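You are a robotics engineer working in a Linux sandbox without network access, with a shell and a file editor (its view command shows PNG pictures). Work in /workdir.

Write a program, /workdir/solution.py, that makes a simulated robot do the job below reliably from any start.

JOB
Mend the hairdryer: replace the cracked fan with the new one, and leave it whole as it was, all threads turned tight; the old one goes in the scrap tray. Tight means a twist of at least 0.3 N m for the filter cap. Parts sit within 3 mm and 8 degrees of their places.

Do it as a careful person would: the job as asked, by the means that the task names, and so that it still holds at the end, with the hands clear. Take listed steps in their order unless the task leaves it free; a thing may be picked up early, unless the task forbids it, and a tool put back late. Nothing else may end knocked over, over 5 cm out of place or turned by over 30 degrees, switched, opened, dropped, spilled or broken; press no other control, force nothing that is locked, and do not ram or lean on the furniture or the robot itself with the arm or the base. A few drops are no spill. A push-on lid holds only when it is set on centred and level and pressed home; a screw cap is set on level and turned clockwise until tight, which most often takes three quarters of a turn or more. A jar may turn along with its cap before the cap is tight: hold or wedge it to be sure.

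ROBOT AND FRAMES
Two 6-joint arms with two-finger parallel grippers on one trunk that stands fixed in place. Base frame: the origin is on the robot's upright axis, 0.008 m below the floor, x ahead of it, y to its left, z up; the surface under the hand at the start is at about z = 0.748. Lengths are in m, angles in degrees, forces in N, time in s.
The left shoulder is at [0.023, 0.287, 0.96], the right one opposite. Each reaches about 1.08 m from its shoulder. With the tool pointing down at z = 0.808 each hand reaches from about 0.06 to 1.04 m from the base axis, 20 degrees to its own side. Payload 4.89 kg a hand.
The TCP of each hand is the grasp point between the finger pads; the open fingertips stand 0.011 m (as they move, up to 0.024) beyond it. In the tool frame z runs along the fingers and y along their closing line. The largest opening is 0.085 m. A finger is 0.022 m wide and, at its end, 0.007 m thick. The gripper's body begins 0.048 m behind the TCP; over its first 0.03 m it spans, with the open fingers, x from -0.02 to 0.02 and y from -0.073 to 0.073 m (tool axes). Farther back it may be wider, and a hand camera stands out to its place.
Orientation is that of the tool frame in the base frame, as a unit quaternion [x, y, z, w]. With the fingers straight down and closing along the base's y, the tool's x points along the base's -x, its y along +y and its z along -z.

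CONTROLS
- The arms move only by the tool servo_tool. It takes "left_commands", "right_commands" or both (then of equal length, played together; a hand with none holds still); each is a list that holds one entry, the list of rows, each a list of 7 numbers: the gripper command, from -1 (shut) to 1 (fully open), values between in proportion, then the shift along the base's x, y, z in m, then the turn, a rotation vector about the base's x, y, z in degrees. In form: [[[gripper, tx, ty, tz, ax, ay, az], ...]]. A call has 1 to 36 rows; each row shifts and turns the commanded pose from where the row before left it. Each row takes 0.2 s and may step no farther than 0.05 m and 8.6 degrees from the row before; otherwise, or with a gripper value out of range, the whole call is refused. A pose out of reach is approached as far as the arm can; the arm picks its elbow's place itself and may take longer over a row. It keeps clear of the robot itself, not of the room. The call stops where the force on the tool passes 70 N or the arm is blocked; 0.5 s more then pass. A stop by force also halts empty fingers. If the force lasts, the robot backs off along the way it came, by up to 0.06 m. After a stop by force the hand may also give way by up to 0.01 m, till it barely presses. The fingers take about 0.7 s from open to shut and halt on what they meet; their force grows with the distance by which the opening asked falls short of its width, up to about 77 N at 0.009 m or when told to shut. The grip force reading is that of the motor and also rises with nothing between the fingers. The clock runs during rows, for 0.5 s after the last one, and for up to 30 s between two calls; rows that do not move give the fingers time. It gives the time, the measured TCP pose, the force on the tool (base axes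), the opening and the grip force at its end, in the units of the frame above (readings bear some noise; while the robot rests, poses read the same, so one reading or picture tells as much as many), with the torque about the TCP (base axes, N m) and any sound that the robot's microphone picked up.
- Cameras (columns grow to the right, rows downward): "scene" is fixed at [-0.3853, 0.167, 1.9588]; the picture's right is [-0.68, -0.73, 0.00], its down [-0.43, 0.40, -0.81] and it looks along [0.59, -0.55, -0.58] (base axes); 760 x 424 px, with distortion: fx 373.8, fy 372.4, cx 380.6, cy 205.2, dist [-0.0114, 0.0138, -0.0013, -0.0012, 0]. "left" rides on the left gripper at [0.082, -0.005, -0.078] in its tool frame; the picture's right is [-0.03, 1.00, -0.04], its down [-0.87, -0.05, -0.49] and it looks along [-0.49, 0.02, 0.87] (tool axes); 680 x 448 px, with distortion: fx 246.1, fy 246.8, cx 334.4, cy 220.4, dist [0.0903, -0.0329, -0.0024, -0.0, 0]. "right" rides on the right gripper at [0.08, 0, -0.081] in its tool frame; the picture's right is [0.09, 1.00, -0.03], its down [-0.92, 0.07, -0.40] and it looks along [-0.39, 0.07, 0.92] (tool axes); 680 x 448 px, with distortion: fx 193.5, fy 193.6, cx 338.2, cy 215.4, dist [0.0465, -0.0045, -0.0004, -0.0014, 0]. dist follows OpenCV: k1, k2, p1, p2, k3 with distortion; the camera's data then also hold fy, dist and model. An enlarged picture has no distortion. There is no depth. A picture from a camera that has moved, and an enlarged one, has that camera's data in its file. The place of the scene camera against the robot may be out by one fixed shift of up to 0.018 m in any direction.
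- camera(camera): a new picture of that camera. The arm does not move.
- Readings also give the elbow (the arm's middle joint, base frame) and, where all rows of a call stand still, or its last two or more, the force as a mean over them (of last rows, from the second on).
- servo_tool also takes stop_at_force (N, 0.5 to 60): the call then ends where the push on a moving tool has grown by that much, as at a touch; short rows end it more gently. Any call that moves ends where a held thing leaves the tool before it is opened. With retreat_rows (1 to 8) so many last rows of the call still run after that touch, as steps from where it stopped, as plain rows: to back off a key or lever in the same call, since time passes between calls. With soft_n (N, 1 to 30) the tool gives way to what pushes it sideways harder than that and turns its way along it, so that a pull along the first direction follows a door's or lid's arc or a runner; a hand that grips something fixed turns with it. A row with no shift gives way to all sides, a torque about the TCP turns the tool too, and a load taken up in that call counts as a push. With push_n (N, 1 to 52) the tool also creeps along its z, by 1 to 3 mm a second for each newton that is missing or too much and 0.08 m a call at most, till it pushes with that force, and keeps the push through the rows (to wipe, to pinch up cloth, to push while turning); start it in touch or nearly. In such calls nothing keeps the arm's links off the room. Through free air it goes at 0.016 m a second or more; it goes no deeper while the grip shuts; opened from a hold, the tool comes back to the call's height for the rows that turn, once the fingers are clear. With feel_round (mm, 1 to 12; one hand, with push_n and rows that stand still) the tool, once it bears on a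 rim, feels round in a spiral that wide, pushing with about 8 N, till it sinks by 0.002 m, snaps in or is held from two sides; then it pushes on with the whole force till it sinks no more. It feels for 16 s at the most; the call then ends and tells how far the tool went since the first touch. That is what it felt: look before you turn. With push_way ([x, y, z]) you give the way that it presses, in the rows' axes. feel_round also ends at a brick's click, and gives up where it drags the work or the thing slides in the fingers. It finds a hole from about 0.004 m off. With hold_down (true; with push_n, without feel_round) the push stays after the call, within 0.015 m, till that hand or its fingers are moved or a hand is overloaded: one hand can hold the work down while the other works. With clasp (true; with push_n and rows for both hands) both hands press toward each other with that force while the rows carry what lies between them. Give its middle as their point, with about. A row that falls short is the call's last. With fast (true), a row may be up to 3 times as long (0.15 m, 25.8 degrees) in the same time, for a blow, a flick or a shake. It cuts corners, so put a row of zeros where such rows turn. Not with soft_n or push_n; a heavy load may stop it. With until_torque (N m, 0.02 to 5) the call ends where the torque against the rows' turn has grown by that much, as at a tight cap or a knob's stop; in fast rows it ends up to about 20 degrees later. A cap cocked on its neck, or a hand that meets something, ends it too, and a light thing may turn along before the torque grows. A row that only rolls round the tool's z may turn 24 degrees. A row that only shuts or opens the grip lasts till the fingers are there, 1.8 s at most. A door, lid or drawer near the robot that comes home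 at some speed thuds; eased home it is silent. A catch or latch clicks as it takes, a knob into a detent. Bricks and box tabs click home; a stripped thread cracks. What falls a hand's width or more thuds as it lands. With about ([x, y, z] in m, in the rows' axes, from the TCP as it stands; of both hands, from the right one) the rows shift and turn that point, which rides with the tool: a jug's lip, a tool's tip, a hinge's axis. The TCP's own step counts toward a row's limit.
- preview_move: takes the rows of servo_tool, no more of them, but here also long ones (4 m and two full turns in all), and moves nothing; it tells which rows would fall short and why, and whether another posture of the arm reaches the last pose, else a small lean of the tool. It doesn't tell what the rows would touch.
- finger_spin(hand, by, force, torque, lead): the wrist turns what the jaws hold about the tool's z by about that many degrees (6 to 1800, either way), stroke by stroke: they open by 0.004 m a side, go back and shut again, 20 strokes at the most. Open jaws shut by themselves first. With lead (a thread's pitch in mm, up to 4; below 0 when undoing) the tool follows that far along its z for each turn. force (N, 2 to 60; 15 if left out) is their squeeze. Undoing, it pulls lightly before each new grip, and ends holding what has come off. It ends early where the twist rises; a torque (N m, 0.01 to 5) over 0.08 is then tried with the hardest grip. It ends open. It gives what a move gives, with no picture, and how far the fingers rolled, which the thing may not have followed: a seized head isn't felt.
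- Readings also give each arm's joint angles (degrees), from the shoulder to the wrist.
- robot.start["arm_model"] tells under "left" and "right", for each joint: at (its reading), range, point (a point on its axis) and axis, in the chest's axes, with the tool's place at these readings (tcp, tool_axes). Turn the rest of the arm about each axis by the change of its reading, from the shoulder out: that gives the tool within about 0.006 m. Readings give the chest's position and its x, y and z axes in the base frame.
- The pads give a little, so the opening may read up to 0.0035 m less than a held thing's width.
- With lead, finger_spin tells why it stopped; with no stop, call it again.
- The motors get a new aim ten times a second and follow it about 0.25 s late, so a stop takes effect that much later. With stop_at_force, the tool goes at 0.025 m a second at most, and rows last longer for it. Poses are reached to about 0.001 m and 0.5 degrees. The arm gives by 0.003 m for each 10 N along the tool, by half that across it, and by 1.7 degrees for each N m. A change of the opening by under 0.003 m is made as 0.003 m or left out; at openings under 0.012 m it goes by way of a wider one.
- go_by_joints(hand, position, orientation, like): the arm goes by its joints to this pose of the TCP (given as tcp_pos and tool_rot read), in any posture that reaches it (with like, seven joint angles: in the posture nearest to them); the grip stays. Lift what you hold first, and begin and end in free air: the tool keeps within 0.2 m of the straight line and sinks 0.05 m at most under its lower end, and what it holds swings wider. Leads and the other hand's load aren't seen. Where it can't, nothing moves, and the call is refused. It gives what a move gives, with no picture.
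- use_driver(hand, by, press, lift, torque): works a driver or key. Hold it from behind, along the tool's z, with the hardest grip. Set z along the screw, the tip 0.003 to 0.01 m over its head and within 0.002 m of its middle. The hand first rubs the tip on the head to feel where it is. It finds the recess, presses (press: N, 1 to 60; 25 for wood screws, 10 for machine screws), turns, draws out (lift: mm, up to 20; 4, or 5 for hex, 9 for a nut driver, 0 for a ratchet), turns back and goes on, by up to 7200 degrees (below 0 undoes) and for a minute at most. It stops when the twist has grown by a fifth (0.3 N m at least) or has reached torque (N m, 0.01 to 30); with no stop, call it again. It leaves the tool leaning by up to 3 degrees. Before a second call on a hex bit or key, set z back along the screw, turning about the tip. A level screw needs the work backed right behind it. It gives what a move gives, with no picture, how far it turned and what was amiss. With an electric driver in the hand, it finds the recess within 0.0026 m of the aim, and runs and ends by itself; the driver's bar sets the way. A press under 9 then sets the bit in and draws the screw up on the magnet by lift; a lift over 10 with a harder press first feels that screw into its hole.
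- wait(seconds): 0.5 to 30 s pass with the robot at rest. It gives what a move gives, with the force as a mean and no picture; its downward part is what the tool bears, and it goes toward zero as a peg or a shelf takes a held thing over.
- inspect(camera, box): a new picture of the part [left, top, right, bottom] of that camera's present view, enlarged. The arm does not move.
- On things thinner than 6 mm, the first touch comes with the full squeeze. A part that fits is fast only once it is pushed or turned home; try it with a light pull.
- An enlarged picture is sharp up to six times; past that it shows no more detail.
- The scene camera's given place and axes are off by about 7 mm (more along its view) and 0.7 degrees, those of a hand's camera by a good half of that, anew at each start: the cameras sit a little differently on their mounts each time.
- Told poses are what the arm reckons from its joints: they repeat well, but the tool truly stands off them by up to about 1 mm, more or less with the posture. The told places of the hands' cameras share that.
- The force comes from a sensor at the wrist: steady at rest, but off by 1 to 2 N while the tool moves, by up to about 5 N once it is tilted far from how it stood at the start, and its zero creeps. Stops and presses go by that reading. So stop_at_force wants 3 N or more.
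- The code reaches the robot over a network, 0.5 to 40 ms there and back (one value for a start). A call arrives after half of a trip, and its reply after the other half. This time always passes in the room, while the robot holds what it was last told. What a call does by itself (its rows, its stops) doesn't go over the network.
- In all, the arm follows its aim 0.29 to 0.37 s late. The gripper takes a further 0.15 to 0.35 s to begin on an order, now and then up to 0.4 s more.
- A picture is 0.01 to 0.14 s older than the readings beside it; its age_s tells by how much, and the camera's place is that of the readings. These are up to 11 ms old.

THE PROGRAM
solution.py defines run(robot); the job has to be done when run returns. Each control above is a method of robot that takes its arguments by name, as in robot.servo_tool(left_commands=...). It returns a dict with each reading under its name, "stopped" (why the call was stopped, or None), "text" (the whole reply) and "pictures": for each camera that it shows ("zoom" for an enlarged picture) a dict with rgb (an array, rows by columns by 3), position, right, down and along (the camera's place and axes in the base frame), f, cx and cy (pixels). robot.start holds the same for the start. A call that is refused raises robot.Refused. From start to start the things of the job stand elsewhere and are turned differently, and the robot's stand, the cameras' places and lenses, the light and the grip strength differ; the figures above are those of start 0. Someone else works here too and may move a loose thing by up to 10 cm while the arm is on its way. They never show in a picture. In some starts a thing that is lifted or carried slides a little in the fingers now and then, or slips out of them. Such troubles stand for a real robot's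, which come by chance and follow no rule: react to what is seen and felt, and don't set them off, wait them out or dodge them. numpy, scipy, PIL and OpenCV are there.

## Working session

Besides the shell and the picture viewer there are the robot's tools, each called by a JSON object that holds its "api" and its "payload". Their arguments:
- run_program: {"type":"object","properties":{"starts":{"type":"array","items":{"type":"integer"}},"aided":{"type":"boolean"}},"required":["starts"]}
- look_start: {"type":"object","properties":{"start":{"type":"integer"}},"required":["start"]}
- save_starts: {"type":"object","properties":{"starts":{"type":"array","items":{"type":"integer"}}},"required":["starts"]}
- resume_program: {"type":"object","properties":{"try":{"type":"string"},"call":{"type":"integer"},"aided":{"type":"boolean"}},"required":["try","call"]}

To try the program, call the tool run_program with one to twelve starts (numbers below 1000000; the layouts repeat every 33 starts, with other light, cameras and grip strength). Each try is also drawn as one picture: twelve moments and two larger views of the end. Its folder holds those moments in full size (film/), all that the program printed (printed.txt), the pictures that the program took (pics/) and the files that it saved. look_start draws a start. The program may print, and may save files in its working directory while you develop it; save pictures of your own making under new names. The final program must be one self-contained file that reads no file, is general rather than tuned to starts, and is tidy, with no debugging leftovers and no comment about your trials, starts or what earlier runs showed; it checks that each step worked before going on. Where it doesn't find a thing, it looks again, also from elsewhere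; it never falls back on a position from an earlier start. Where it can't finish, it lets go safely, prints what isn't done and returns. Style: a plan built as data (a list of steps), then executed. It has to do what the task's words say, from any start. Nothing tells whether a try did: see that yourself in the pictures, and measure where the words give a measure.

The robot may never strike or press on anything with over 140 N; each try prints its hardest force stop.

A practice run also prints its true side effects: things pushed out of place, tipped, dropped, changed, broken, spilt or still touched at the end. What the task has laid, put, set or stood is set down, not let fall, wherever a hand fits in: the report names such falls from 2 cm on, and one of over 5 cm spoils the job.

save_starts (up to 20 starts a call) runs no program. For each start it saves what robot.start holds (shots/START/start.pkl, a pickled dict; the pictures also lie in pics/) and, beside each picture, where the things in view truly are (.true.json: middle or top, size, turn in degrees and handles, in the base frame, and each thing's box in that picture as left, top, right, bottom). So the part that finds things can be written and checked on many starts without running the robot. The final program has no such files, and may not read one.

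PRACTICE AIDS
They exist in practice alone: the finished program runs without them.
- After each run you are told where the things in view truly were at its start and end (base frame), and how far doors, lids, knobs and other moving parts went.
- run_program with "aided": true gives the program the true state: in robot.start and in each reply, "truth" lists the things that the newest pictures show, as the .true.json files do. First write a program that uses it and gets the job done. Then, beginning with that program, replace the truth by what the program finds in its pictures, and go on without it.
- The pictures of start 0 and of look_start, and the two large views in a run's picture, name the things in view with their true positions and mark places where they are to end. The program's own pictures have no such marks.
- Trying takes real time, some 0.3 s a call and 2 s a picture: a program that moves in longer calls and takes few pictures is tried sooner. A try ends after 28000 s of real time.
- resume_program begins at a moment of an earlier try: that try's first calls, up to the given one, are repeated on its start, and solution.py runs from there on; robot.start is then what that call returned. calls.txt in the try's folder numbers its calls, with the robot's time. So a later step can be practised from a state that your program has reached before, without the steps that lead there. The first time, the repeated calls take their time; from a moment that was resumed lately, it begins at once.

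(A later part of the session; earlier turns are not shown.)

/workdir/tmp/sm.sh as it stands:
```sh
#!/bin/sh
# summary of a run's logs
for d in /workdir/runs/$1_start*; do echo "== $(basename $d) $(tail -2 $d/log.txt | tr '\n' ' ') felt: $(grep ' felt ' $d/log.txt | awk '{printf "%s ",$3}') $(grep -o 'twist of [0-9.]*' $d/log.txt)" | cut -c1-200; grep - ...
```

```bash
cd /workdir && cat src/e_job.py
```

```text
# --------------------------------------------------------------------------- the job

@dataclass
class Hold:
    """How a part sits in a hand; points and directions are in the tool frame."""
    part: Part
    foot: np.ndarray
    pitch: float            # of the tool, at which the part hangs upright
    width: float
    height: float

    @property
    def axis(self):
        return UP @ tool_axes(0.0, self.pitch)

    @property
    def middle(self):
        return self.foot + self.height / 2 * self.axis

    @property
    def rims(self):
        lower = self.foot + self.width / 2 * heading(np.arange(0.0, 360.0, 45.0)) @ tool_axes(0.0, self.pitch)
        return np.vstack([lower, lower + self.height * self.axis])


class Job:
    """The steps of the repair and the handling that they share."""

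    def __init__(self, robot):
        readings = dict(robot.start)
        self.troubles = (Failed, robot.Refused)
        self.arms = [Arm(robot, name, readings) for name in ("left", "right")]
        ahead = np.array([0.8, np.mean([arm.position[1] for arm in self.arms]), 0.0])
        self.middles = itertools.cycle(ahead + [[0.0, 0.0, 0.0], [-0.06, 0.09, 0.0], [-0.06, -0.09, 0.0]])
        self.views, self.middle, self.bench, self.planner = [], None, None, None
        self.near_arm = None    # the one on the dryer's side; it feels all heights, so that they compare well

    # ---- looking

    def overview(self):
        """Pictures from high above, all around the middle of the bench, with both hands."""
        views = []
        for arm in self.arms:
            arm.grip(FULL_OPENING)
            arm.follow([arm.rest])
        for arm in self.arms:
            for ahead, aside in ((-0.14, 0.26), (0.0, 0.26), (0.14, 0.26), (0.14, 0.08), (0.0, 0.06), (-0.14, 0.08)):
                position = at_height(self.middle, SURVEY_HEIGHT) + [ahead, arm.side * aside, 0.0]
                while not arm.posture(position, 0.0, 0.0, FULL_OPENING)[0][0]:
                    position -= 0.005 * heading(arm.bearing(position))
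                arm.follow([np.r_[position, 0.0, 0.0]])
                views.append(arm.look())
            arm.follow([arm.rest])
        return views

    def survey(self):
        """Find the dryer and the tray, and map what stands around them."""
        self.middle = next(self.middles)
        self.views += self.overview()
        top = find_dryer(self.views, self.middle)
        if top is None:
            raise Failed("the hairdryer is not to be seen")
        self.near_arm = min(self.arms, key=lambda arm: apart(arm.shoulder, top))
        self.map_bench(top, top[2] - USUAL_SCALE * DRYER_HEIGHT)

    def map_bench(self, top, table_z):
        self.bench = Bench(self.views, top, table_z)
        self.planner = Planner(self.arms, self.bench)

    def measure(self):
        """Feel the heights of cap and table, and set both cameras right by the cap."""
        top = at_height(self.bench.top, self.feel_height(self.bench.top))
        table_z = self.feel_height(*self.planner.parking_places(CAP))
        scale = (top[2] - table_z) / DRYER_HEIGHT
        if not 0.88 < scale < 1.15:
            raise Failed("the heights that were felt do not fit the hairdryer")
        for arm in sorted(self.arms, key=lambda arm: arm is not self.near_arm):
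            views = []
            for turned, distance in ((-120, 0.05), (-40, 0.13), (40, 0.05), (120, 0.13)):
                self.go_and_look([arm], top, distance, turned=turned)
                views.append(arm.look(top, 0.042))
            top = calibrate_camera(arm, views, top, scale, arm is not self.near_arm)
        self.map_bench(top, table_z)

    def touch(self, aims, liking=0.0):
        """Set the shut fingertips on one of the aims."""
        arm = self.near_arm
        pose = best_of([self.planner.pose(arm, 0, aims, SHUT_TIP, 0.0, liking, headroom=0.03, touching=True)], "feel")
        self.go(pose, above=0.035)
        arm.grip(0.0)
        if not arm.touch_down(0.052):
            raise Failed("the fingertips met nothing")
        return arm

    def feel_height(self, aims, liking=0.0):
        arm = self.touch(aims, liking)
        height = arm.point(SHUT_TIP)[2]
        arm.shift(0.02 * UP)
        return height

    def go_and_look(self, arms, aim, distance, **wishes):
        """Take one of the hands to where its camera sees aim past the fingers."""
        pose = self.planner.viewpoint(arms, aim, distance, **wishes)
        self.go(pose)
        pose.arm.grip(FULL_OPENING)
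        return pose.arm

    def locate(self, arm, part, near, within):
        """Where the hand's camera sees the part's foot, upright around near, or None."""
        scale = self.bench.scale
        view = arm.look(near + scale * part.height / 2 * UP, within + 0.8 * part.height + 0.5 * part.radius)
        fits = [recognise(view, part, scale, foot) for foot in likely_feet(view, part, scale, near, within, 3)]
        for fit in sorted(fits, key=lambda fit: -fit.match):
            if within <= 0.03:
                return fit.foot if fit.match > 0.55 else None
            if fit.match > 0.3 and not self.bench.taken(fit.foot):
                foot = self.locate(arm, part, fit.foot, 0.015)
                if foot is not None:
                    return foot
        return None

    def examine(self, part, ground, likely_axis=0 * UP):
        """Look at a spot from three sides; whether the part is there, in whatever position."""
        bench, views = self.bench, []
        for yaw in (0.0, 120.0, -120.0):
            with suppress(Failed):
                arm = self.go_and_look(self.arms, ground + 0.015 * UP, 0.12, aside=-0.055, yaw_range=(yaw, 45.0))
                views.append(arm.look(ground + 0.015 * UP, 0.07))
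        shape = BARE_GUARD if part is GUARD else part
        fit = len(views) > 1 and fit_fallen(views, shape, bench.scale, ground, likely_axis)
        if not fit or fit.match < 0.42:
            return False
        foot = fit.foot if bench.at_dryer(fit.foot) else bench.footing(fit.foot)
        if part is GUARD and any(recognise(view, GUARD, bench.scale, at_height(foot, ground[2])).match > 0.6
                                 for view in views):
            bench.note(GUARD, at_height(foot, ground[2]))
        else:
            bench.note(shape, foot if tilt_of(fit.axis) < UPRIGHT else fit.foot, fit.axis)
        return True

    def find(self, part):
        """Find a part that has not been handled yet, and reserve the room that it takes to pick it up."""
        bench = self.bench
        self.search(part, *bench.likely_spots(part, self.views, self.views)[:1])
        bench.account_for(bench.cells_of(bench.part_block(part), 0.02))
        with suppress(Failed):
            self.planner.reserved = self.picking(part, bench.seat(part)).balls(self.width(part) + JAW_PLAY)

    def search(self, part, near=None):
        """Look for a part upright around near, then in any position wherever the bench has changed."""
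        bench = self.bench
        bench.forget(part)
        foot = None if near is None else self.locate(self.go_and_look(self.arms, near, 0.25), part, near, 0.12)
        if foot is not None:
            bench.note(part, foot)
            return
        self.stand_clear()
        views = self.overview()
        spots = bench.likely_spots(part, self.views[-len(views):], views) + [bench.seat(part)]
        if not any(self.examine(part, spot) for spot in spots):
            raise Failed(f"the {part.name} is not to be found")

    def sight_axis(self, part):
        """The dryer has some play in its stand: see by its topmost part where its axis is now."""
        bench = self.bench
        for turned in (0, 90, -90):
            arm = self.go_and_look([self.near_arm], bench.seat(part), part.height + 0.05, aside=0.02, turned=turned)
            foot = self.locate(arm, part, bench.seat(part), 0.01)
            if foot is not None:
                bench.top = at_height(foot, bench.top[2])
                return
        raise Failed(f"the {part.name} is not to be seen on the hairdryer")

    def sight_tray(self):
        """See that the tray is where it was, or else where it is now."""
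        bench = self.bench
        view = self.go_and_look(self.arms, bench.tray.top, 0.2, aside=0.06).look()
        tray = find_tray([view], bench.grid, bench.table_z)
        if tray is None or apart(tray.top, bench.tray.top) > 0.012:
            self.stand_clear()
            bench.find_tray(self.overview())

    def see_in_hand(self, arm):
        """Whether the part has slid or tipped between the fingers; if so, note how it sits now."""
        hold, scale = arm.holds, self.bench.scale
        if hold.part is FILTER or abs(hold.pitch - arm.pitch) > 45.0:
            return False
        part, foot = hold.part, arm.point(hold.foot)
        view = arm.look(arm.point(hold.middle), 0.012 + 0.6 * part.height + 0.6 * part.radius)
        fits = [fit_part(view, part, scale, guess, free_height=True, hinge=arm.axes[:, 1])
                for sunk in (0.0, 0.005) for guess in likely_feet(view, part, scale, foot - sunk * UP, 0.01)]
        fit = max(fits, key=lambda fit: fit.match, default=None)
        unmoved = fit_part(view, part, scale, foot, axis=arm.axes @ hold.axis)
        slide = abs((unmoved.foot - foot) @ heading(arm.yaw))
        if fit is None or fit.match < 0.55 or (unmoved.match > fit.match - 0.15 and slide < 0.001):
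            return False
        pitch = arm.pitch + np.degrees(np.arcsin(fit.axis @ heading(arm.yaw)))
        tipped = abs(pitch - hold.pitch) > 2.0
        arm.holds = replace(hold, foot=arm.between_jaws(fit.foot), pitch=pitch if tipped else hold.pitch)
        return tipped or np.linalg.norm(arm.holds.foot - hold.foot) > 0.0007

    # ---- handling

    def go(self, pose, above=0.0):
        """Take one hand to a pose, with the other out of its way."""
        for arm in self.arms:
            if arm is not pose.arm:
                self.retire(arm)
        self.planner.travel(pose, above)

    def retire(self, arm):
        self.planner.travel(Pose(arm, None, arm.rest[:3], 0.0, 0.0, 0.0))

    def width(self, part):
        return 2 * self.bench.scale * part.radius

    def grasp_point(self, part, pitch):
        """Where the part's foot is in the tool frame when it is properly held."""
        lean = np.sin(np.radians(pitch))
        drop = part.tips_at + 0.011 * (1 - lean) * lean
        return np.array([0.011 * lean, 0.0, tip_length(self.width(part))]) - drop * UP @ tool_axes(0.0, pitch)

    def grasp(self, arm, pitch, part, feet, liking=0.0, **around):
        """The best pose in which the hand holds the part upright with its foot at one of these places."""
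        return self.planner.pose(arm, pitch, feet, self.grasp_point(part, pitch), self.width(part) + JAW_PLAY, liking,
                                 touching=self.bench.at_dryer(feet), handled=part, **around)

    def clear_height(self, part):
        """By how much open fingers must rise to be well over the part."""
        return self.bench.scale * part.height - part.tips_at + 0.02

    def picking(self, part, goals, liking=0.0):
        """The pose in which to take an upright part, best one that also brings it to one of the goals."""
        bench, poses = self.bench, []
        for arm, pitch in itertools.product(self.arms, range(PITCHES[-1] + 1)):
            take = self.grasp(arm, pitch, part, bench.feet[part])
            if take:
                poses.append(replace(take, score=take.score - 0.015))
                if pitch in (PITCHES[:2] if bench.at_dryer(goals) else PITCHES):
                    poses.append(together(take, self.grasp(arm, pitch, part, goals, liking)))
        return best_of(poses, f"take the {part.name}")

    def pick(self, part, goals, liking):
        """Take an upright part if it still stands where it was; if not, see where it is now."""
        pose, foot = self.picking(part, goals, liking), self.bench.feet[part]
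        self.go_over(pose, part)
        seen = self.locate(pose.arm, part, foot, 0.025)
        if seen is None:
            self.search(part, foot)
        elif apart(seen, foot) > 0.004:
            self.bench.note(part, seen)
        else:
            self.close_on(replace(pose, position=pose.position + seen - foot), part, seen)

    def pick_fallen(self, part):
        """Take a part that is not upright across its middle, best at a pitch that leaves room to right it."""
        bench, poses = self.bench, []
        axis, middle = bench.fallen[part], bench.middle(part)
        point = (tip_length(self.width(part)) - np.clip(part.height / 2 - 0.009, 0.0, 0.012)) * UP
        toward = np.degrees(np.arctan2(axis[1], axis[0]))
        stray = min(90.0, 8.0 / max(np.linalg.norm(axis[:2]), 0.01))
        for arm, way, pitch in itertools.product(self.arms, (1, -1), (*QUARTER_TURN, -25, 0, 10, 20, 30)):
            upright = pitch + way * tilt_of(axis)
            quarters_left = np.ceil((abs(upright - np.clip(upright, *QUARTER_TURN)) - 6.0) / 90.0)
            poses.append(self.planner.pose(arm, pitch, middle, point, self.width(part) + JAW_PLAY,
                                           liking=-0.028 * quarters_left, yaw_range=(toward + 90.0 * (1 - way), stray),
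                                           touching=apart(middle, bench.top) < 0.07, handled=part))
        pose = best_of(poses, f"take the fallen {part.name}")
        self.go_over(pose, part)
        self.close_on(pose, part, bench.feet[part], axis)

    def go_over(self, pose, part):
        pose.arm.grip(self.width(part) + JAW_PLAY)
        self.go(pose, self.clear_height(part))

    def close_on(self, pose, part, foot, axis=UP):
        """From above the part, go down around it and grip it."""
        arm = pose.arm
        arm.grip(self.width(part) + JAW_PLAY)
        arm.settle(at_height(pose.position, arm.position[2]), pose.yaw, pose.pitch)
        if arm.touch_down(arm.position[2] - pose.position[2], force=6.0):
            self.planner.balked.append(pose)
            raise Failed(f"the hand met something beside the {part.name}")
        arm.settle(pose.position, pose.yaw, pose.pitch)
        arm.grip(self.width(part) - part.squeeze)
        if abs(arm.opening - self.width(part)) > 0.0035:
            arm.grip(self.width(part) + JAW_PLAY)
            raise Failed(f"the fingers did not get hold of the {part.name}")
        lean = np.degrees(np.arctan2(axis @ heading(pose.yaw), axis[2]))
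        arm.holds = Hold(part, arm.between_jaws(foot), pose.pitch + lean, arm.opening, self.bench.scale * part.height)

    def comes_away(self, arm):
        """Pull lightly at the held part; whether it comes away from the dryer."""
        start = arm.position
        for _ in range(2):
            arm.shift(0.0035 * UP, step=0.001)
            arm.stay(3)
            if arm.force[2] - arm.free_force[2] < -2.0:
                arm.shift((start - arm.position) * UP, step=0.001)
                return False
        self.bench.forget(arm.holds.part)
< truncated lines 304-324 >
...art.name} is not where it was seen")

    def placing(self, arm, goals, liking=0.0):
        """The best pose that sets the held part on one of the goals, upright or as near to it as can be; or None."""
        hold, at_dryer = arm.holds, self.bench.at_dryer(goals)
        for lean, swing in ((0, ()), (90, QUARTER_TURN[:1]), (-90, QUARTER_TURN[1:]), (180, ())):
            exact = wrapped(hold.pitch - lean)
            pitch = np.clip(exact, *QUARTER_TURN)
            if abs(exact - pitch) > 7.0 or (at_dryer and abs(hold.pitch) > 13.0):
                continue
            rest = self.bench.scale * hold.part.rest_height(lean) * UP
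            pose = self.planner.pose(arm, pitch, goals + rest, hold.middle, hold.width + JAW_PLAY, liking,
                                     arm.yaw - arm.bearing(arm.position), swing=swing, touching=at_dryer)
            if pose:
                return replace(pose, aim=pose.aim - rest)
        return None

    def carry(self, arm, goals, liking=0.0):
        """Bring the held part over the best of the goals. Gives the pose that sets it there, or None."""
        above = 0.008 + (self.bench.scale * arm.holds.part.entry if self.bench.at_dryer(goals) else TRAY_RIM)
        pose = self.placing(arm, goals, liking)
        for _ in range(3):
            if pose:
                self.go(pose, above)
            if not (pose and self.see_in_hand(arm)):
                break
            pose = self.placing(arm, pose.aim)
        return pose

    def bring(self, part, goals, liking=0.0):
        """Get the part over one of the goals; by way of the table where that takes another grip or the other hand."""
        for _ in range(6):
            arm = self.take(part, goals, liking)
            pose = self.carry(arm, goals, liking)
            if pose:
                return pose
            self.park(arm)
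        raise Failed(f"no hand can bring the {part.name} to its place")

    def lower(self, pose):
        """Lower the held part till it bears on something; how far above the pose the hand then is."""
        arm = pose.arm
        arm.settle(at_height(pose.position, arm.position[2]), pose.yaw, pose.pitch)
        if not arm.touch_down(arm.position[2] - pose.position[2] + 0.012):
            raise Failed(f"the {arm.holds.part.name} met nothing to stand on")
        return arm.position[2] - pose.position[2]

    def open_jaws(self, arm):
        hold, arm.holds = arm.holds, None
        arm.grip(hold.width + JAW_PLAY)

    def release(self, arm):
        part = arm.holds.part
        self.open_jaws(arm)
        arm.shift(self.clear_height(part) * UP, step=0.01)

    def set_down(self, pose):
        """Set the held part down on the table or in the tray, and see it there."""
        bench, arm, hold = self.bench, pose.arm, pose.arm.holds
        if abs(self.lower(pose)) > 0.012:
            bench.bare &= apart(bench.grid.points(0.0), pose.aim) > 0.04
            raise Failed(f"something is in the way where the {hold.part.name} was to stand")
        axis = arm.axes @ hold.axis
        self.release(arm)
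        if tilt_of(axis) > 45.0:
            self.examine(hold.part, pose.aim, axis)
            return
        seen = self.locate(arm, hold.part, pose.aim, 0.025)
        if seen is None:
            self.search(hold.part, pose.aim)
        else:
            bench.note(hold.part, seen)

    def park(self, arm):
        part = arm.holds.part
        self.set_down(best_of([self.carry(arm, *self.planner.parking_places(part))], f"set the {part.name} down"))

    def reunite(self):
        """Put the lint filter back on the guard's peg, after a fall has parted them."""
        bench = self.bench
        self.put_aside(FILTER)
        self.put_aside(BARE_GUARD)
        foot = bench.feet[BARE_GUARD]
        self.seat_part(FILTER, foot + bench.scale * BARE_GUARD.wall * UP)
        bench.forget(BARE_GUARD)
        bench.note(GUARD, foot)

    def seat_part(self, part, seat):
        """Put a part into its seat, feeling round for that while it comes to rest too high."""
        pose = self.bring(part, seat)
        arm = pose.arm
        for offset in (np.zeros(3), *0.0018 * heading(np.arange(0.0, 720.0, 144.0))):
            pose = replace(pose, position=seat + offset - tool_axes(pose.yaw, pose.pitch) @ arm.holds.foot)
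            too_high = self.lower(pose) > SEAT_PLAY
            if too_high and not self.see_in_hand(arm):
                arm.stay(5, push_n=10, feel_round=2, push_way=[0, 0, -1])
                too_high = arm.position[2] - pose.position[2] > SEAT_PLAY
                arm.shift(0.001 * UP)
            if not too_high:
                self.release(arm)
                return
            arm.shift(0.004 * UP, step=0.002)
        raise Failed(f"the {part.name} does not go into its seat")

    def let_go(self):
        """After a setback: set down what the hands hold, take them clear, and trust no fallen part's place."""
        if self.bench is None:
            return
        for arm in sorted(self.arms, key=lambda arm: arm.holds is not None):
            with suppress(*self.troubles):
                if arm.holds and arm.holds.part in self.bench.feet:
                    self.open_jaws(arm)
                if arm.position[2] < SURVEY_HEIGHT - 0.08:
                    arm.shift(0.05 * UP, step=0.01)
            for _ in range(3):
                with suppress(*self.troubles):
                    if arm.holds:
                        self.park(arm)
            with suppress(*self.troubles):
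                if arm.holds and arm.touch_down(arm.position[2] - self.bench.table_z):
                    self.release(arm)
        for part in list(self.bench.fallen):
            self.bench.forget(part)
        with suppress(*self.troubles):
            self.stand_clear()

    # ---- steps

    def cap_stroke(self):
        """The poses at both ends of a turning stroke on the cap, the lower yaw first, and the angle between them."""
        foot, point = self.bench.seat(CAP) + CAP.proud / 2 * UP, self.grasp_point(CAP, 0.0)
        low, high = max((self.planner.stroke(arm, foot, point, self.width(CAP) + JAW_PLAY) for arm in self.arms),
                        key=lambda ends: ends[0].score)
        if np.isinf(low.score):
            raise Failed("no hand has room to turn the filter cap")
        return low, high, high.yaw - low.yaw

    def unscrew(self):
        """Turn the cap anticlockwise, stroke by stroke, till it comes away."""
        if not self.bench.on_dryer(CAP):
            return
        start, _, angle = self.cap_stroke()
        arm, stroke = start.arm, [[0, 0, THREAD_PITCH * TURN_STEP / 360, 0, 0, TURN_STEP]] * round(angle / TURN_STEP)
        self.go_over(start, CAP)
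        for turned in np.arange(0.0, MOST_CAP_TURN, angle):
            self.close_on(start, CAP, self.bench.seat(CAP) + min(turned / 360 * THREAD_PITCH, CAP.proud) * UP)
            if arm.play(stroke)["stopped"]:
                raise Failed("the filter cap does not turn")
            if self.comes_away(arm):
                return
            self.open_jaws(arm)
        raise Failed("the filter cap does not come off")

    def put_aside(self, part):
        """Get the part to stand upright on the table."""
        bench = self.bench
        for _ in range(6):
            if part in bench.feet and part not in bench.fallen and abs(bench.feet[part][2] - bench.table_z) < 0.001:
                return
            self.park(self.take(part, *self.planner.parking_places(part)))
        raise Failed(f"the {part.name} does not stand upright")

    def pull_fan(self):
        """Pull the cracked fan off its shaft while the other hand presses the dryer into its stand."""
        bench, planner = self.bench, self.planner
        if not bench.on_dryer(OLD_FAN):
            return
        self.sight_axis(OLD_FAN)
        seat, spot = bench.seat(OLD_FAN), bench.dryer_block(0.093, HANDLE_DEPTH).top
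        pairs = []
        for (puller, helper), pitch in itertools.product((self.arms, self.arms[::-1]), PITCHES):
            at_tray = self.grasp(puller, pitch, OLD_FAN, *bench.tray_places())
            for helper_pitch, turned in itertools.product((20, 30, 40, 50), (-40, 0, 40)):
                press = planner.pose(helper, helper_pitch, spot, SHUT_CORNER, 0.0, turned=turned, touching=True)
                if press:
                    pull = together(self.grasp(puller, pitch, OLD_FAN, seat, other_balls=press.balls(0.0)), press)
                    if pull:
                        pairs.append((pull.score + (0.2 * at_tray.score if at_tray else -0.002), pull, press))
        if not pairs:
            raise Failed("the two hands have no room at the hairdryer")
        _, pull, press = max(pairs, key=lambda pair: pair[0])
        press.arm.grip(0.0)
        pull.arm.grip(self.width(OLD_FAN) + JAW_PLAY)
        self.go(press, above=0.015)
        if not press.arm.touch_down(0.025) or abs(press.arm.point(SHUT_CORNER)[2] - spot[2]) > 0.008:
            raise Failed("the fingertips did not find the hairdryer's handle")
        press.arm.stay(10, push_n=44, push_way=[0, 0, -1], hold_down=True)
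        planner.travel(pull, above=0.03)
        self.close_on(pull, OLD_FAN, seat)
        stuck = pull.arm.shift(0.04 * UP, step=0.001, stop_at_force=60)["stopped"]
        pull.arm.stay(3)
        if stuck or pull.arm.force[2] - pull.arm.free_force[2] < -3.0:
            pull.arm.settle(pull.position, pull.yaw, pull.pitch)
            raise Failed("the cracked fan does not come off")
        bench.forget(OLD_FAN)
        press.arm.shift(0.022 * UP, step=0.01)

    def scrap(self):
        """Lay the cracked fan in the tray."""
        self.set_down(self.bring(OLD_FAN, *self.bench.tray_places()))

    def check_scrap(self):
        """See that the cracked fan lies in the tray."""
        bench = self.bench
        self.sight_tray()
        self.search(OLD_FAN, bench.feet.get(OLD_FAN))
        if bench.tray.outside(bench.middle(OLD_FAN)) > -0.012:
            raise Failed("the cracked fan is not in the scrap tray")

    def fit(self, part, onto):
        """Put a part on the dryer."""
        self.sight_axis(onto)
        seat = self.bench.seat(part) + part.proud * UP
        self.seat_part(part, seat)
        self.bench.note(part, seat)

    def check_height(self, part):
        """Feel that the part is all the way down."""
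        top = self.bench.seat(part) + self.bench.scale * part.height * UP
        if abs(self.feel_height(top) - top[2]) > 0.0015:
            raise Failed(f"the {part.name} is not at the height that it had")

    def press_fan(self):
        """Press the new fan's hub with shut fingertips till it snaps on, and try it with a light pull."""
        self.sight_axis(NEW_FAN)
        seat = self.bench.seat(NEW_FAN)
        hub = seat + self.bench.scale * NEW_FAN.height * UP
        arm = self.touch(hub)
        if abs(arm.point(SHUT_TIP)[2] - hub[2]) > 0.004:
            raise Failed("the new fan's hub is not where it should be")
        for _ in range(30):
            heard = arm.play([[0, 0, -0.002, 0, 0, 0]] + [np.zeros(6)] * 3).get("heard")
            if "snap" in str(heard) or arm.force[2] - arm.free_force[2] > 58.0:
                break
        arm.shift(0.035 * UP, step=0.01)
        pose = best_of([self.grasp(arm, 0, NEW_FAN, seat)], "try the new fan")
        self.go_over(pose, NEW_FAN)
        self.close_on(pose, NEW_FAN, seat)
        if self.comes_away(arm):
            raise Failed("the new fan is still loose")
        self.release(arm)

    def tighten(self):
        """Run the cap down its thread, then turn it on in small steps till the wrist feels the full twist."""
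        _, start, angle = self.cap_stroke()
        arm, seat = start.arm, self.bench.seat(CAP)
        stroke = [[0, 0, 0, 0, 0, -TURN_STEP / 3]] * round(3 * angle / TURN_STEP)
        self.go_over(start, CAP)
        for _ in np.arange(0.0, MOST_CAP_TURN, angle):
            self.close_on(start, CAP, seat)
            if arm.play(stroke, push_n=4, until_torque=0.15)["stopped"]:
                self.open_jaws(arm)
                self.close_on(start, CAP, seat)
                for _ in range(90):
                    arm.play([[0, 0, 0, 0, 0, -0.5]] + [np.zeros(6)] * 2)
                    if arm.twist > CAP_TWIST:
                        print(f"the filter cap took a twist of {arm.twist:.2f} N m")
                        self.release(arm)
                        return
            self.open_jaws(arm)
        raise Failed("the filter cap does not get tight")

    def stand_clear(self):
        for arm in sorted(self.arms, key=lambda arm: -arm.position[2]):
            self.retire(arm)


@dataclass(frozen=True)
class Step:
    what: str
    action: object
    parts: tuple = ()
    remedy: tuple = ()      # steps to go through anew before it is tried again


UNSCREW = Step("unscrew the filter cap", Job.unscrew)
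CAP_ASIDE = Step("put the filter cap aside", Job.put_aside, (CAP,))
GUARD_ASIDE = Step("put the fan guard aside, with the lint filter on it", Job.put_aside, (GUARD,))
SIGHT_TRAY = Step("see where the scrap tray is", Job.sight_tray)
SCRAP = Step("lay the cracked fan in the scrap tray", Job.scrap, remedy=(SIGHT_TRAY,))
CHECK_SCRAP = Step("see that the cracked fan lies in the tray", Job.check_scrap, remedy=(SCRAP,))
FAN_ASIDE = Step("put the new fan aside", Job.put_aside, (NEW_FAN,))
FAN_ON = Step("put the new fan on the shaft", Job.fit, (NEW_FAN, MOTOR))
GUARD_ON = Step("put the fan guard and the lint filter back", Job.fit, (GUARD, NEW_FAN))
CAP_ON = Step("set the filter cap on its thread", Job.fit, (CAP, GUARD))

PLAN = [
    Step("look the bench over", Job.survey),
    Step("measure the hairdryer", Job.measure),
    Step("find the new fan", Job.find, (NEW_FAN,)),
    UNSCREW,
    CAP_ASIDE,
    GUARD_ASIDE,
    SIGHT_TRAY,
    Step("pull the cracked fan off", Job.pull_fan),
    SCRAP,
    CHECK_SCRAP,
    FAN_ON,
    Step("press the new fan home", Job.press_fan, remedy=(FAN_ASIDE, FAN_ON)),
    GUARD_ON,
    Step("feel that guard and filter are seated", Job.check_height, (GUARD,), remedy=(GUARD_ASIDE, GUARD_ON)),
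    CAP_ON,
    Step("screw the filter cap tight", Job.tighten, remedy=(UNSCREW, CAP_ASIDE, CAP_ON)),
    Step("feel that the filter cap is home", Job.check_height, (CAP,)),
    CHECK_SCRAP,
    Step("take the hands clear", Job.stand_clear),
]


def run(robot):
    job, to_do, setbacks = Job(robot), list(PLAN), Counter()
    while to_do and max(setbacks.values(), default=0) < TRIES:
        step = to_do[0]
        print(step.what)
        try:
            step.action(job, *step.parts)
            to_do.pop(0)
        except job.troubles as trouble:
            print(f"trouble: {trouble}")
            job.let_go()
            setbacks[step] += 1
            to_do[:0] = step.remedy
    for step in to_do:
        print(f"not done: {step.what}")
    if not to_do:
        print("the hairdryer is mended")
```

```bash
cd /workdir && ./build.sh && sed -n 300,326p src/e_job.py && cat src/d_plan.py
```

```text
1833 solution.py
            if arm.force[2] - arm.free_force[2] < -2.0:
                arm.shift((start - arm.position) * UP, step=0.001)
                return False
        self.bench.forget(arm.holds.part)
        return True

    def take(self, part, goals, liking):
        """The hand that holds the part, once it has been found and picked up."""
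        bench = self.bench
        for _ in range(8):
            for arm in self.arms:
                if arm.holds and arm.holds.part is part:
                    if bench.on_dryer(part) and not self.comes_away(arm):
                        raise Failed(f"the {part.name} is fast on the hairdryer")
                    bench.forget(part)
                    return arm
            if part in bench.fallen:
                self.pick_fallen(part)
            elif part in bench.feet:
                self.pick(part, goals, liking)
            elif part is GUARD and BARE_GUARD in bench.feet:
                self.reunite()
            else:
                self.search(part)
        raise Failed(f"the {part.name} is not where it was seen")

    def placing(self, arm, goals, liking=0.0):


# --------------------------------------------------------------------------- poses and routes

@dataclass
class Pose:
    """A pose that brings some point of a hand to aim; the score is mostly the room that it leaves."""
    arm: Arm
    aim: np.ndarray
    position: np.ndarray
    yaw: float
    pitch: float
    score: float

    def balls(self, opening):
        return self.arm.posture(self.position, self.yaw, self.pitch, opening)[1][0]


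def worth(gap):
    """What a gap counts for: its first millimetres most, and little once it is ample."""
    return 2 * np.minimum(gap - 0.005, 0.0) + np.minimum(gap, AMPLE_ROOM) + 0.05 * np.minimum(gap, 2 * AMPLE_ROOM)


def best_of(poses, purpose):
    best = max(filter(None, poses), key=lambda pose: pose.score, default=None)
    if best is None:
        raise Failed(f"no hand has room to {purpose}")
    return best


def together(pose, *others):
    """The first pose, scored as the weakest of several that are all needed; None if one is missing."""
    poses = (pose, *others)
    return replace(pose, score=min(p.score for p in poses) + 0.1 * sum(p.score for p in poses)) if all(poses) else None


def as_balls(points):
    return np.dstack([points, np.zeros(points.shape[:2])])


def hand_gaps(balls, other_balls):
    """For each set of balls, how much room it leaves to the other hand."""
    between = np.min(cdist(balls[..., :3].reshape(-1, 3), other_balls[:, :3]) - other_balls[:, 3], axis=1)
    return np.min(between.reshape(balls.shape[:2]) - balls[..., 3], axis=1) - 0.01


class Planner:
    """Chooses poses and routes that keep the hands off everything on the bench and off each other."""

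    def __init__(self, arms, bench):
        self.arms, self.bench = arms, bench
        self.balked = []        # poses that seemed to have room and had none
        self.reserved = []      # balls that cover a hand where it will have to go later

    def room(self, arm, positions, yaw, pitch, opening, other_balls=None, **around):
        """The narrowest gap in each pose; minus infinity where it is out of reach."""
        in_reach, balls = arm.posture(positions, yaw, pitch, opening)
        gaps = np.where(in_reach, self.bench.clearance(balls, **around), -np.inf)
        return gaps if other_balls is None else np.minimum(gaps, hand_gaps(balls, other_balls))

    def pose(self, arm, pitch, aims, point, opening, liking=0.0, turned=0.0, headroom=0.06, yaw_range=(0.0, 180.0),
             swing=(), watched=False, **around):
        """The best pose that brings a point of the hand (tool frame) to one of the aims, or None.

        yaw_range is a yaw and how far to stray from it; swing lists more pitches that must have room there.
        With watched, a free line from the camera to the aim counts as well.
        """
        aims = np.atleast_2d(aims)
        turns = np.arange(-160.0, 161.0, 4.0 if len(aims) == 1 else 16.0)
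        which, turn = (a.ravel() for a in np.meshgrid(np.arange(len(aims)), turns))
        yaws = arm.bearing(aims[which]) + turn
        gaps = np.where(np.abs(wrapped(yaws - yaw_range[0])) <= yaw_range[1], np.inf, -np.inf)
        for each in (*swing, pitch):
            positions = aims[which] - tool_axes(yaws, each) @ point
            gaps = np.minimum(gaps, self.room(arm, positions, yaws, each, opening, **around))
            gaps[~arm.posture(positions + headroom * UP, yaws, each, opening)[0]] = -np.inf
        score = (worth(gaps) - 0.0002 * abs(pitch) - 0.00002 * np.abs(turn - turned)
                 + np.broadcast_to(liking, len(aims))[which])
        for other in self.balked:
            unlike = np.hypot(wrapped(yaws - other.yaw) / 35.0, (pitch - other.pitch) / 9.0)
            score -= AMPLE_ROOM * ((unlike < 1.0) & (apart(aims[which], other.aim) < 0.02))
        if watched:
            eyes = positions + tool_axes(yaws, pitch) @ CAMERA
            lines = np.linspace(aims[which] + 0.03 * unit(eyes - aims[which]), eyes, 20, axis=1)
            score += np.minimum(self.bench.clearance(as_balls(lines), self.bench.at_dryer(aims)), 0.02)
        best = np.where(gaps > LEAST_ROOM, score, -np.inf).argmax()
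        pose = Pose(arm, aims[which[best]], positions[best], yaws[best], pitch, score[best])
        return pose if gaps[best] > LEAST_ROOM else None

    def viewpoint(self, arms, aim, distance, aside=0.0, **wishes):
        """A pose that points a hand at aim from a distance, or aside of it so that the camera is more over it."""
        return best_of((self.pose(arm, pitch, aim, np.array([aside, 0.0, distance + more]), FULL_OPENING,
                                  -0.1 * more, headroom=0.02, watched=True, **wishes)
                        for arm in arms for pitch in range(0, 51, 10) for more in (0.0, 0.05, 0.1)), "look")

    def stroke(self, arm, aim, point, opening):
        """The poses at both ends of the upright hand's best turning stroke, the lower yaw first."""
        turns = np.arange(-144.0, 145.0, TURN_STEP)
        yaws, positions = arm.bearing(aim) + turns, np.tile(aim + point, (len(turns), 1))
        gaps = np.minimum(self.room(arm, positions, yaws, 0.0, opening, touching=True), AMPLE_ROOM)
        gaps[(gaps <= 0) | ~arm.posture(positions + 0.04 * UP, yaws, 0.0, opening)[0]] = -np.inf
        score, *ends = max((gaps[first:first + rows + 1].min() + 0.001 * rows - 0.1 * apart(arm.shoulder, aim)
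                            - 0.00001 * abs(turns[first] + turns[first + rows]), first, first + rows)
                           for rows in (6, 10, 15) for first in range(len(turns) - rows))
        return [Pose(arm, aim, positions[end], yaws[end], 0.0, score) for end in ends]

    def parking_places(self, part):
        """Places on bare table, and how well each is liked: roomy, handy, away from other parts and from the edge."""
        bench = self.bench
        free = bench.bare & ~bench.cells_of(bench.tray, 0.01) & ~bench.cells_of(bench.plate, 0.01)
        spare = ndimage.distance_transform_edt(free)[::6, ::6] * bench.grid.cell - bench.scale * part.radius
        places = bench.grid.points(bench.table_z)[::6, ::6]
        from_parts = np.min([apart(places, bench.middle(other)) for other in bench.feet.keys() - {part}]
                            + [np.full(spare.shape, 0.11)], axis=0)
        far = np.max([apart(places, arm.shoulder) for arm in self.arms], axis=0)
        from_edge = ndimage.distance_transform_edt(and_behind(bench.extent))[::6, ::6] * bench.grid.cell
        liking = (0.4 * np.minimum(spare, 0.025) + 0.4 * from_parts + 0.2 * np.minimum(from_edge, 0.22)
                  - 0.04 * apart(places, bench.top) - 0.06 * np.maximum(far - 0.86, 0.0))
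        for *centre, radius in self.reserved:
            beside = np.maximum(apart(places, centre) - part.radius, 0.0)
            above = max(centre[2] - bench.table_z - part.height, 0.0)
            spare = np.where(np.hypot(beside, above) < radius + AMPLE_ROOM, 0.0, spare)
        usable = (spare > 0.004) & (from_parts > 0.065) & (apart(places, bench.top) < 0.32)
        if not usable.any():
            raise Failed(f"the table has no free place for the {part.name}")
        return places[usable], liking[usable] - liking[usable].max()

    def route(self, arm, position, yaw, pitch):
        """Corners (x, y, z, yaw, pitch) of a way up, across and down, no higher and no longer than need be."""
        start, end = np.r_[arm.position, arm.yaw, arm.pitch], np.r_[position, yaw, pitch]
        levels = np.arange(min(start[2], end[2]), self.bench.table_z + 0.45, 0.015)
        detours = [np.zeros(5)] + [np.r_[size * heading(angle), 0, 0] for size in (0.07, 0.15, 0.25)
                                   for angle in np.arange(0.0, 360.0, 60.0)]
        best_gap, best = 0.002, None
        for z, detour in sorted(itertools.product(levels, detours), key=lambda way: way[0] + np.linalg.norm(way[1])):
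            corners = [start, *(arm.raised(corner, z) for corner in (start, (start + end) / 2 + detour, end)), end]
            gap = self.route_gap(arm, corners)
            if gap > best_gap + 0.002:
                best_gap, best = gap, corners[1:]
            if gap >= AMPLE_ROOM:
                break
        if best is None:
            raise Failed(f"the {arm.name} hand has no free way")
        return best

    def route_gap(self, arm, corners):
        """The narrowest gap along a route. Straight up from a pose, nothing but the other hand can be in the way."""
        path = np.vstack([np.linspace(a, b, count) for a, b, count in zip(corners, corners[1:], (8, 30, 30, 8))])
        in_reach, balls = arm.posture(path[:, :3], path[:, 3], path[:, 4], arm.opening)
        if not in_reach[max(8, in_reach.argmax()):-8].all():
            return -np.inf
        gaps = hand_gaps(balls, next(other.balls for other in self.arms if other is not arm)) + 0.008
        on_bench = self.bench.clearance(balls)
        if arm.holds:
            rims = path[:, None, :3] + np.einsum("nij,mj->nmi", tool_axes(path[:, 3], path[:, 4]), arm.holds.rims)
            on_bench = np.min([on_bench, self.bench.clearance(as_balls(rims)),
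                               rims[..., 2].min(axis=1) - self.bench.table_z,
                               np.where(self.bench.over_table(path), np.inf, AMPLE_ROOM / 2)], axis=0)
        gaps[8:-8] = np.minimum(gaps, on_bench)[8:-8]
        from_ends = cdist(path[:, :3], path[[0, -1], :3]).min(axis=1)
        return np.min(gaps * np.interp(from_ends, [0.01, 0.05], [2.5, 1.0]))

    def travel(self, pose, above=0.0):
        arm, position = pose.arm, pose.position + above * UP
        if apart(position, arm.position) > 0.01 or abs(pose.yaw - arm.yaw) + abs(pose.pitch - arm.pitch) > 15:
            up, *across, down = self.route(arm, position, pose.yaw, pose.pitch)
            for leg in ([up], across, [down]):
                arm.follow(leg)
        arm.settle(position, pose.yaw, pose.pitch)
```

{"api": "run_program", "payload": {"starts": [134,142,144,146,147,149,150,152,154,157,159,160], "aided": true}}

```text
start 134: the program ran to its end; ended at 1123 s after 718 calls; force stops 0; side effects: none; picture: runs/044_start134/film.png
truly, at the start (base frame, m): new fan middle [0.682, -0.048, 0.754], turned 137.0 degrees; filter cap middle [0.749, 0.113, 0.899], turned -88.0 degrees; scrap tray inside top [0.748, 0.307, 0.748], turned -82.0 degrees; hair color box middle [0.642, -0.165, 0.822], turned 157.0 degrees; blue hair spike middle [0.661, -0.232, 0.792], turned -56.0 degrees; green hair spike middle [0.699, -0.116, 0.787], turned -75.0 degrees; display head middle [0.72, -0.388, 0.857], turned -81.0 degrees; silver shampoo bottle middle [0.808, -0.075, 0.839], turned 70.0 degrees; yellow hair spike middle [0.804, -0.189, 0.794], turned -130.0 degrees; orange hair spike middle [0.845, -0.136, 0.78], turned -57.0 degrees; cordless hairdryer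 middle [0.808, 0.115, 0.826], turned -88.0 degrees
truly, at the end (base frame, m): filter cap middle [0.75, 0.113, 0.899], turned 71.0 degrees; cracked fan middle [0.745, 0.303, 0.758], turned -62.0 degrees; scrap tray inside top [0.748, 0.307, 0.748], turned -82.0 degrees; display head middle [0.72, -0.388, 0.857], turned -81.0 degrees

start 142: the program ran to its end; ended at 1062 s after 710 calls; force stops 0; side effects: none; picture: runs/044_start142/film.png
truly, at the start (base frame, m): new fan middle [0.924, -0.071, 0.759], turned -176.0 degrees; filter cap middle [0.792, 0.046, 0.899], turned -87.0 degrees; scrap tray inside top [0.788, 0.203, 0.753], turned -98.0 degrees; disinfectant jar middle [0.705, -0.155, 0.876], turned 163.0 degrees; blue hair spike middle [0.807, -0.264, 0.794], turned -53.0 degrees; green hair spike middle [0.83, -0.178, 0.789], turned -109.0 degrees
truly, at the end (base frame, m): filter cap middle [0.792, 0.046, 0.899], turned -107.0 degrees; cracked fan middle [0.788, 0.201, 0.763], turned -94.0 degrees; scrap tray inside top [0.788, 0.203, 0.753], turned -98.0 degrees

start 144: the program ran to its end; ended at 1128 s after 759 calls; force stops 0; side effects: none; picture: runs/044_start144/film.png
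truly, at the start (base frame, m): new fan middle [0.698, -0.062, 0.759], turned -40.0 degrees; filter cap middle [0.817, -0.013, 0.906], turned -85.0 degrees; scrap tray inside top [0.842, 0.165, 0.753], turned -87.0 degrees; blue hair spike middle [0.748, -0.316, 0.795], turned -47.0 degrees; scrap tray middle [0.842, 0.165, 0.762], turned -87.0 degrees
truly, at the end (base frame, m): filter cap middle [0.817, -0.013, 0.906], turned -75.0 degrees; cracked fan middle [0.841, 0.166, 0.762], turned -152.0 degrees; scrap tray inside top [0.842, 0.165, 0.753], turned -87.0 degrees

start 146: the program ran to its end; ended at 1075 s after 706 calls; force stops 0; side effects: none; picture: runs/044_start146/film.png
truly, at the start (base frame, m): new fan middle [0.685, -0.023, 0.743], turned -175.0 degrees; filter cap middle [0.742, 0.107, 0.885], turned -85.0 degrees; scrap tray inside top [0.764, 0.293, 0.737], turned -87.0 degrees; silver shampoo bottle middle [0.664, -0.142, 0.828], turned -67.0 degrees; blue hair spike middle [0.681, -0.216, 0.782], turned -77.0 degrees; green hair spike middle [0.729, -0.187, 0.776], turned -57.0 degrees; neck duster middle [0.817, -0.007, 0.804], turned 80.0 degrees; cordless hairdryer middle [0.8, 0.112, 0.813], turned -85.0 degrees; orange hair spike middle [0.793, -0.144, 0.77], turned -93.0 degrees
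truly, at the end (base frame, m): filter cap middle [0.743, 0.107, 0.885], turned -55.0 degrees; cracked fan middle [0.756, 0.286, 0.747], turned -62.0 degrees; scrap tray inside top [0.764, 0.293, 0.737], turned -87.0 degrees

start 147: the program ran to its end; ended at 1151 s after 755 calls; force stops 0; side effects: none; picture: runs/044_start147/film.png
truly, at the start (base frame, m): new fan middle [0.904, -0.287, 0.756], turned 133.0 degrees; filter cap middle [0.847, -0.195, 0.9], turned -97.0 degrees; scrap tray inside top [0.875, -0.006, 0.75], turned -92.0 degrees; dry shampoo can middle [0.708, -0.264, 0.841], turned 151.0 degrees; silver shampoo bottle middle [0.725, -0.128, 0.841], turned 175.0 degrees; blue hair spike middle [0.723, -0.489, 0.792], turned -151.0 degrees; green hair spike middle [0.782, -0.396, 0.787], turned -43.0 degrees; cordless hairdryer middle [0.905, -0.202, 0.827], turned -97.0 degrees
truly, at the end (base frame, m): new fan middle [0.847, -0.194, 0.897], turned 140.0 degrees; filter cap middle [0.847, -0.194, 0.9], turned 133.0 degrees; cracked fan middle [0.88, -0.007, 0.76], turned -89.0 degrees; scrap tray inside top [0.875, -0.006, 0.75], turned -92.0 degrees; dry shampoo can middle [0.708, -0.264, 0.841], turned 151.0 degrees

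start 149: the program ran to its end; ended at 1064 s after 686 calls; force stops 0; side effects: none; picture: runs/044_start149/film.png
truly, at the start (base frame, m): new fan middle [0.85, -0.256, 0.745], turned 161.0 degrees; filter cap middle [0.837, -0.168, 0.891], turned -96.0 degrees; scrap tray inside top [0.856, 0.018, 0.739], turned -82.0 degrees; hair spray can middle [0.713, -0.336, 0.84], turned 83.0 degrees; hair color box middle [0.705, -0.223, 0.813], turned -12.0 degrees; blue hair spike middle [0.71, -0.432, 0.781], turned -49.0 degrees
truly, at the end (base frame, m): filter cap middle [0.837, -0.167, 0.891], turned -108.0 degrees; cracked fan middle [0.858, 0.018, 0.749], turned -117.0 degrees; scrap tray inside top [0.856, 0.018, 0.739], turned -82.0 degrees; hair spray can middle [0.713, -0.336, 0.84], turned 83.0 degrees

start 150: the program ran to its end; ended at 1069 s after 715 calls; force stops 1, the hardest at 70 N; side effects: none; picture: runs/044_start150/film.png
truly, at the start (base frame, m): new fan middle [0.727, -0.095, 0.753], turned -53.0 degrees; filter cap middle [0.783, 0.078, 0.896], turned -90.0 degrees; scrap tray inside top [0.781, 0.26, 0.748], turned -71.0 degrees; dry shampoo can middle [0.652, 0.057, 0.839], turned -128.0 degrees; blue hair spike middle [0.683, -0.284, 0.788], turned -61.0 degrees; green hair spike middle [0.734, -0.211, 0.783], turned -119.0 degrees; display head middle [0.759, -0.437, 0.849], turned -87.0 degrees; cordless hairdryer middle [0.841, 0.078, 0.825], turned -90.0 degrees; scrap tray middle [0.781, 0.26, 0.757], turned -71.0 degrees; orange hair spike middle [0.805, -0.17, 0.778], turned -65.0 degrees
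truly, at the end (base frame, m): filter cap middle [0.782, 0.078, 0.896], turned -22.0 degrees; cracked fan middle [0.791, 0.251, 0.757], turned -106.0 degrees; scrap tray inside top [0.781, 0.26, 0.748], turned -71.0 degrees; display head middle [0.759, -0.437, 0.849], turned -87.0 degrees

start 152: the program ran to its end; ended at 1180 s after 754 calls; force stops 0; side effects: none; picture: runs/044_start152/film.png
truly, at the start (base frame, m): new fan middle [0.813, -0.321, 0.757], turned -156.0 degrees; filter cap middle [0.79, -0.155, 0.897], turned -94.0 degrees; scrap tray inside top [0.835, -0.008, 0.752], turned -85.0 degrees; hair spray can middle [0.659, -0.325, 0.853], turned -149.0 degrees; blue hair spike middle [0.652, -0.495, 0.793], turned -74.0 degrees
truly, at the end (base frame, m): filter cap middle [0.79, -0.155, 0.897], turned 2.0 degrees; cracked fan middle [0.836, -0.008, 0.761], turned 174.0 degrees; scrap tray inside top [0.835, -0.008, 0.752], turned -85.0 degrees; hair spray can middle [0.659, -0.325, 0.853], turned -149.0 degrees; blue hair spike middle [0.652, -0.495, 0.793], turned -74.0 degrees

start 154: the program ran to its end; ended at 1032 s after 721 calls; force stops 0; side effects: none; picture: runs/044_start154/film.png
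truly, at the start (base frame, m): new fan middle [0.653, -0.142, 0.74], turned -180.0 degrees; filter cap middle [0.757, 0.075, 0.885], turned -86.0 degrees; scrap tray inside top [0.774, 0.267, 0.735], turned -103.0 degrees; cordless hairdryer middle [0.816, 0.079, 0.813], turned -86.0 degrees; scrap tray middle [0.774, 0.267, 0.745], turned -103.0 degrees; blue hair spike middle [0.668, -0.263, 0.779], turned -118.0 degrees; green hair spike middle [0.689, -0.205, 0.773], turned -53.0 degrees
truly, at the end (base frame, m): filter cap middle [0.758, 0.076, 0.885], turned 35.0 degrees; cracked fan middle [0.784, 0.258, 0.744], turned -125.0 degrees; scrap tray inside top [0.774, 0.267, 0.735], turned -103.0 degrees; display head middle [0.766, -0.421, 0.844], turned -46.0 degrees

start 157: the program ran to its end; ended at 1041 s after 662 calls; force stops 0; side effects: none; picture: runs/044_start157/film.png
truly, at the start (base frame, m): new fan middle [0.962, -0.044, 0.758], turned -123.0 degrees; filter cap middle [0.818, 0.075, 0.907], turned -86.0 degrees; scrap tray inside top [0.823, 0.232, 0.752], turned -83.0 degrees; silver shampoo bottle middle [0.767, -0.071, 0.843], turned 95.0 degrees; display head middle [0.813, -0.41, 0.85], turned -123.0 degrees; blue hair spike middle [0.835, -0.254, 0.791], turned -56.0 degrees
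truly, at the end (base frame, m): filter cap middle [0.819, 0.076, 0.907], turned -4.0 degrees; cracked fan middle [0.823, 0.229, 0.762], turned -144.0 degrees; scrap tray inside top [0.823, 0.232, 0.752], turned -83.0 degrees

start 159: the program ran to its end; ended at 1084 s after 690 calls; force stops 0; side effects: none; picture: runs/044_start159/film.png
truly, at the start (base frame, m): new fan middle [0.704, -0.176, 0.748], turned -5.0 degrees; filter cap middle [0.804, -0.155, 0.894], turned -95.0 degrees; scrap tray inside top [0.824, 0.023, 0.742], turned -114.0 degrees; neck duster middle [0.684, -0.341, 0.808], turned -99.0 degrees; silver shampoo bottle middle [0.829, -0.294, 0.833], turned -30.0 degrees; blue hair spike middle [0.715, -0.426, 0.787], turned -76.0 degrees; cordless hairdryer middle [0.863, -0.16, 0.82], turned -95.0 degrees; green hair spike middle [0.788, -0.44, 0.782], turned -95.0 degrees; display head middle [0.733, -0.623, 0.855], turned -95.0 degrees
truly, at the end (base frame, m): filter cap middle [0.804, -0.155, 0.894], turned 8.0 degrees; cracked fan middle [0.822, 0.014, 0.751], turned 146.0 degrees; scrap tray inside top [0.824, 0.023, 0.742], turned -114.0 degrees; neck duster middle [0.684, -0.341, 0.808], turned -99.0 degrees

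start 160: the program ran to its end; ended at 1858 s after 1261 calls; force stops 0; side effects: none; picture: runs/044_start160/film.png
truly, at the start (base frame, m): new fan middle [0.946, -0.127, 0.759], turned 96.0 degrees; filter cap middle [0.809, -0.002, 0.91], turned -88.0 degrees; scrap tray inside top [0.818, 0.178, 0.753], turned -94.0 degrees
truly, at the end (base frame, m): fan guard middle [0.896, -0.222, 0.767], turned 100.0 degrees; lint filter middle [0.896, -0.223, 0.785], turned 98.0 degrees; new fan middle [0.809, -0.003, 0.907], turned 59.0 degrees; filter cap middle [0.759, -0.128, 0.778], turned -110.0 degrees; cracked fan middle [0.816, 0.179, 0.763], turned -63.0 degrees; scrap tray inside top [0.818, 0.178, 0.753], turned -94.0 degrees
```

```bash
cd /workdir && tmp/sm.sh 044 8 "MOVED|examine|trouble|Error|leant|thud"; cat runs/044_start160/printed.txt | tail -40
```

```text
== 044_start134 the hairdryer is mended calls 718 cpu 37  felt: -1.7 -1.7 0.2 0.2  twist of 0.74
 #491 MOVED fan guard [0.744, 0.115, 0.9] -> [0.751, 0.111, 0.9] tilt 0
 #491 MOVED lint filter [0.744, 0.115, 0.917] -> [0.751, 0.111, 0.917] tilt 0
== 044_start142 the hairdryer is mended calls 710 cpu 39  felt: -1.5 4.2 0.1 -0.0  twist of 0.72
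== 044_start144 the hairdryer is mended calls 759 cpu 34  felt: 0.2 -3.6 0.2 -0.1  twist of 0.86
== 044_start146 the hairdryer is mended calls 706 cpu 33  felt: 3.2 5.6 -0.2 -0.1  twist of 0.85
== 044_start147 the hairdryer is mended calls 755 cpu 38  felt: 6.0 6.7 0.3 0.1  twist of 0.65
 #182 examine new fan [ 57.6 -93.6 -180.9] ('new fan', 'tilt 0', 'vs truth', array([-0.2, 0.3, -0.2])) 0
== 044_start149 the hairdryer is mended calls 686 cpu 33  felt: 4.8 2.7 -0.2 -0.1  twist of 0.91
== 044_start150 the hairdryer is mended calls 715 cpu 32  felt: 8.0 9.7 -0.2 -0.2  twist of 0.84
== 044_start152 the hairdryer is mended calls 754 cpu 33  felt: 2.9 8.8 0.0 0.0  twist of 0.84
== 044_start154 the hairdryer is mended calls 721 cpu 33  felt: 9.9 9.3 -0.0 -0.1  twist of 0.70
== 044_start157 the hairdryer is mended calls 662 cpu 45  felt: -3.4 -9.5 0.2 0.1  twist of 0.81
== 044_start159 the hairdryer is mended calls 690 cpu 33  felt: 6.7 4.6 0.1 0.2  twist of 0.70
== 044_start160 not done: take the hands clear calls 1261 cpu 84  felt: -0.8 -8.7  
trouble: no hand can bring the fan guard to its place #652
trouble: no hand can bring the fan guard to its place #802
trouble: no hand can bring the fan guard to its place #964
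trouble: no hand can bring the fan guard to its place #1136
trouble: the fan guard slipped out of the fingers #1254
```

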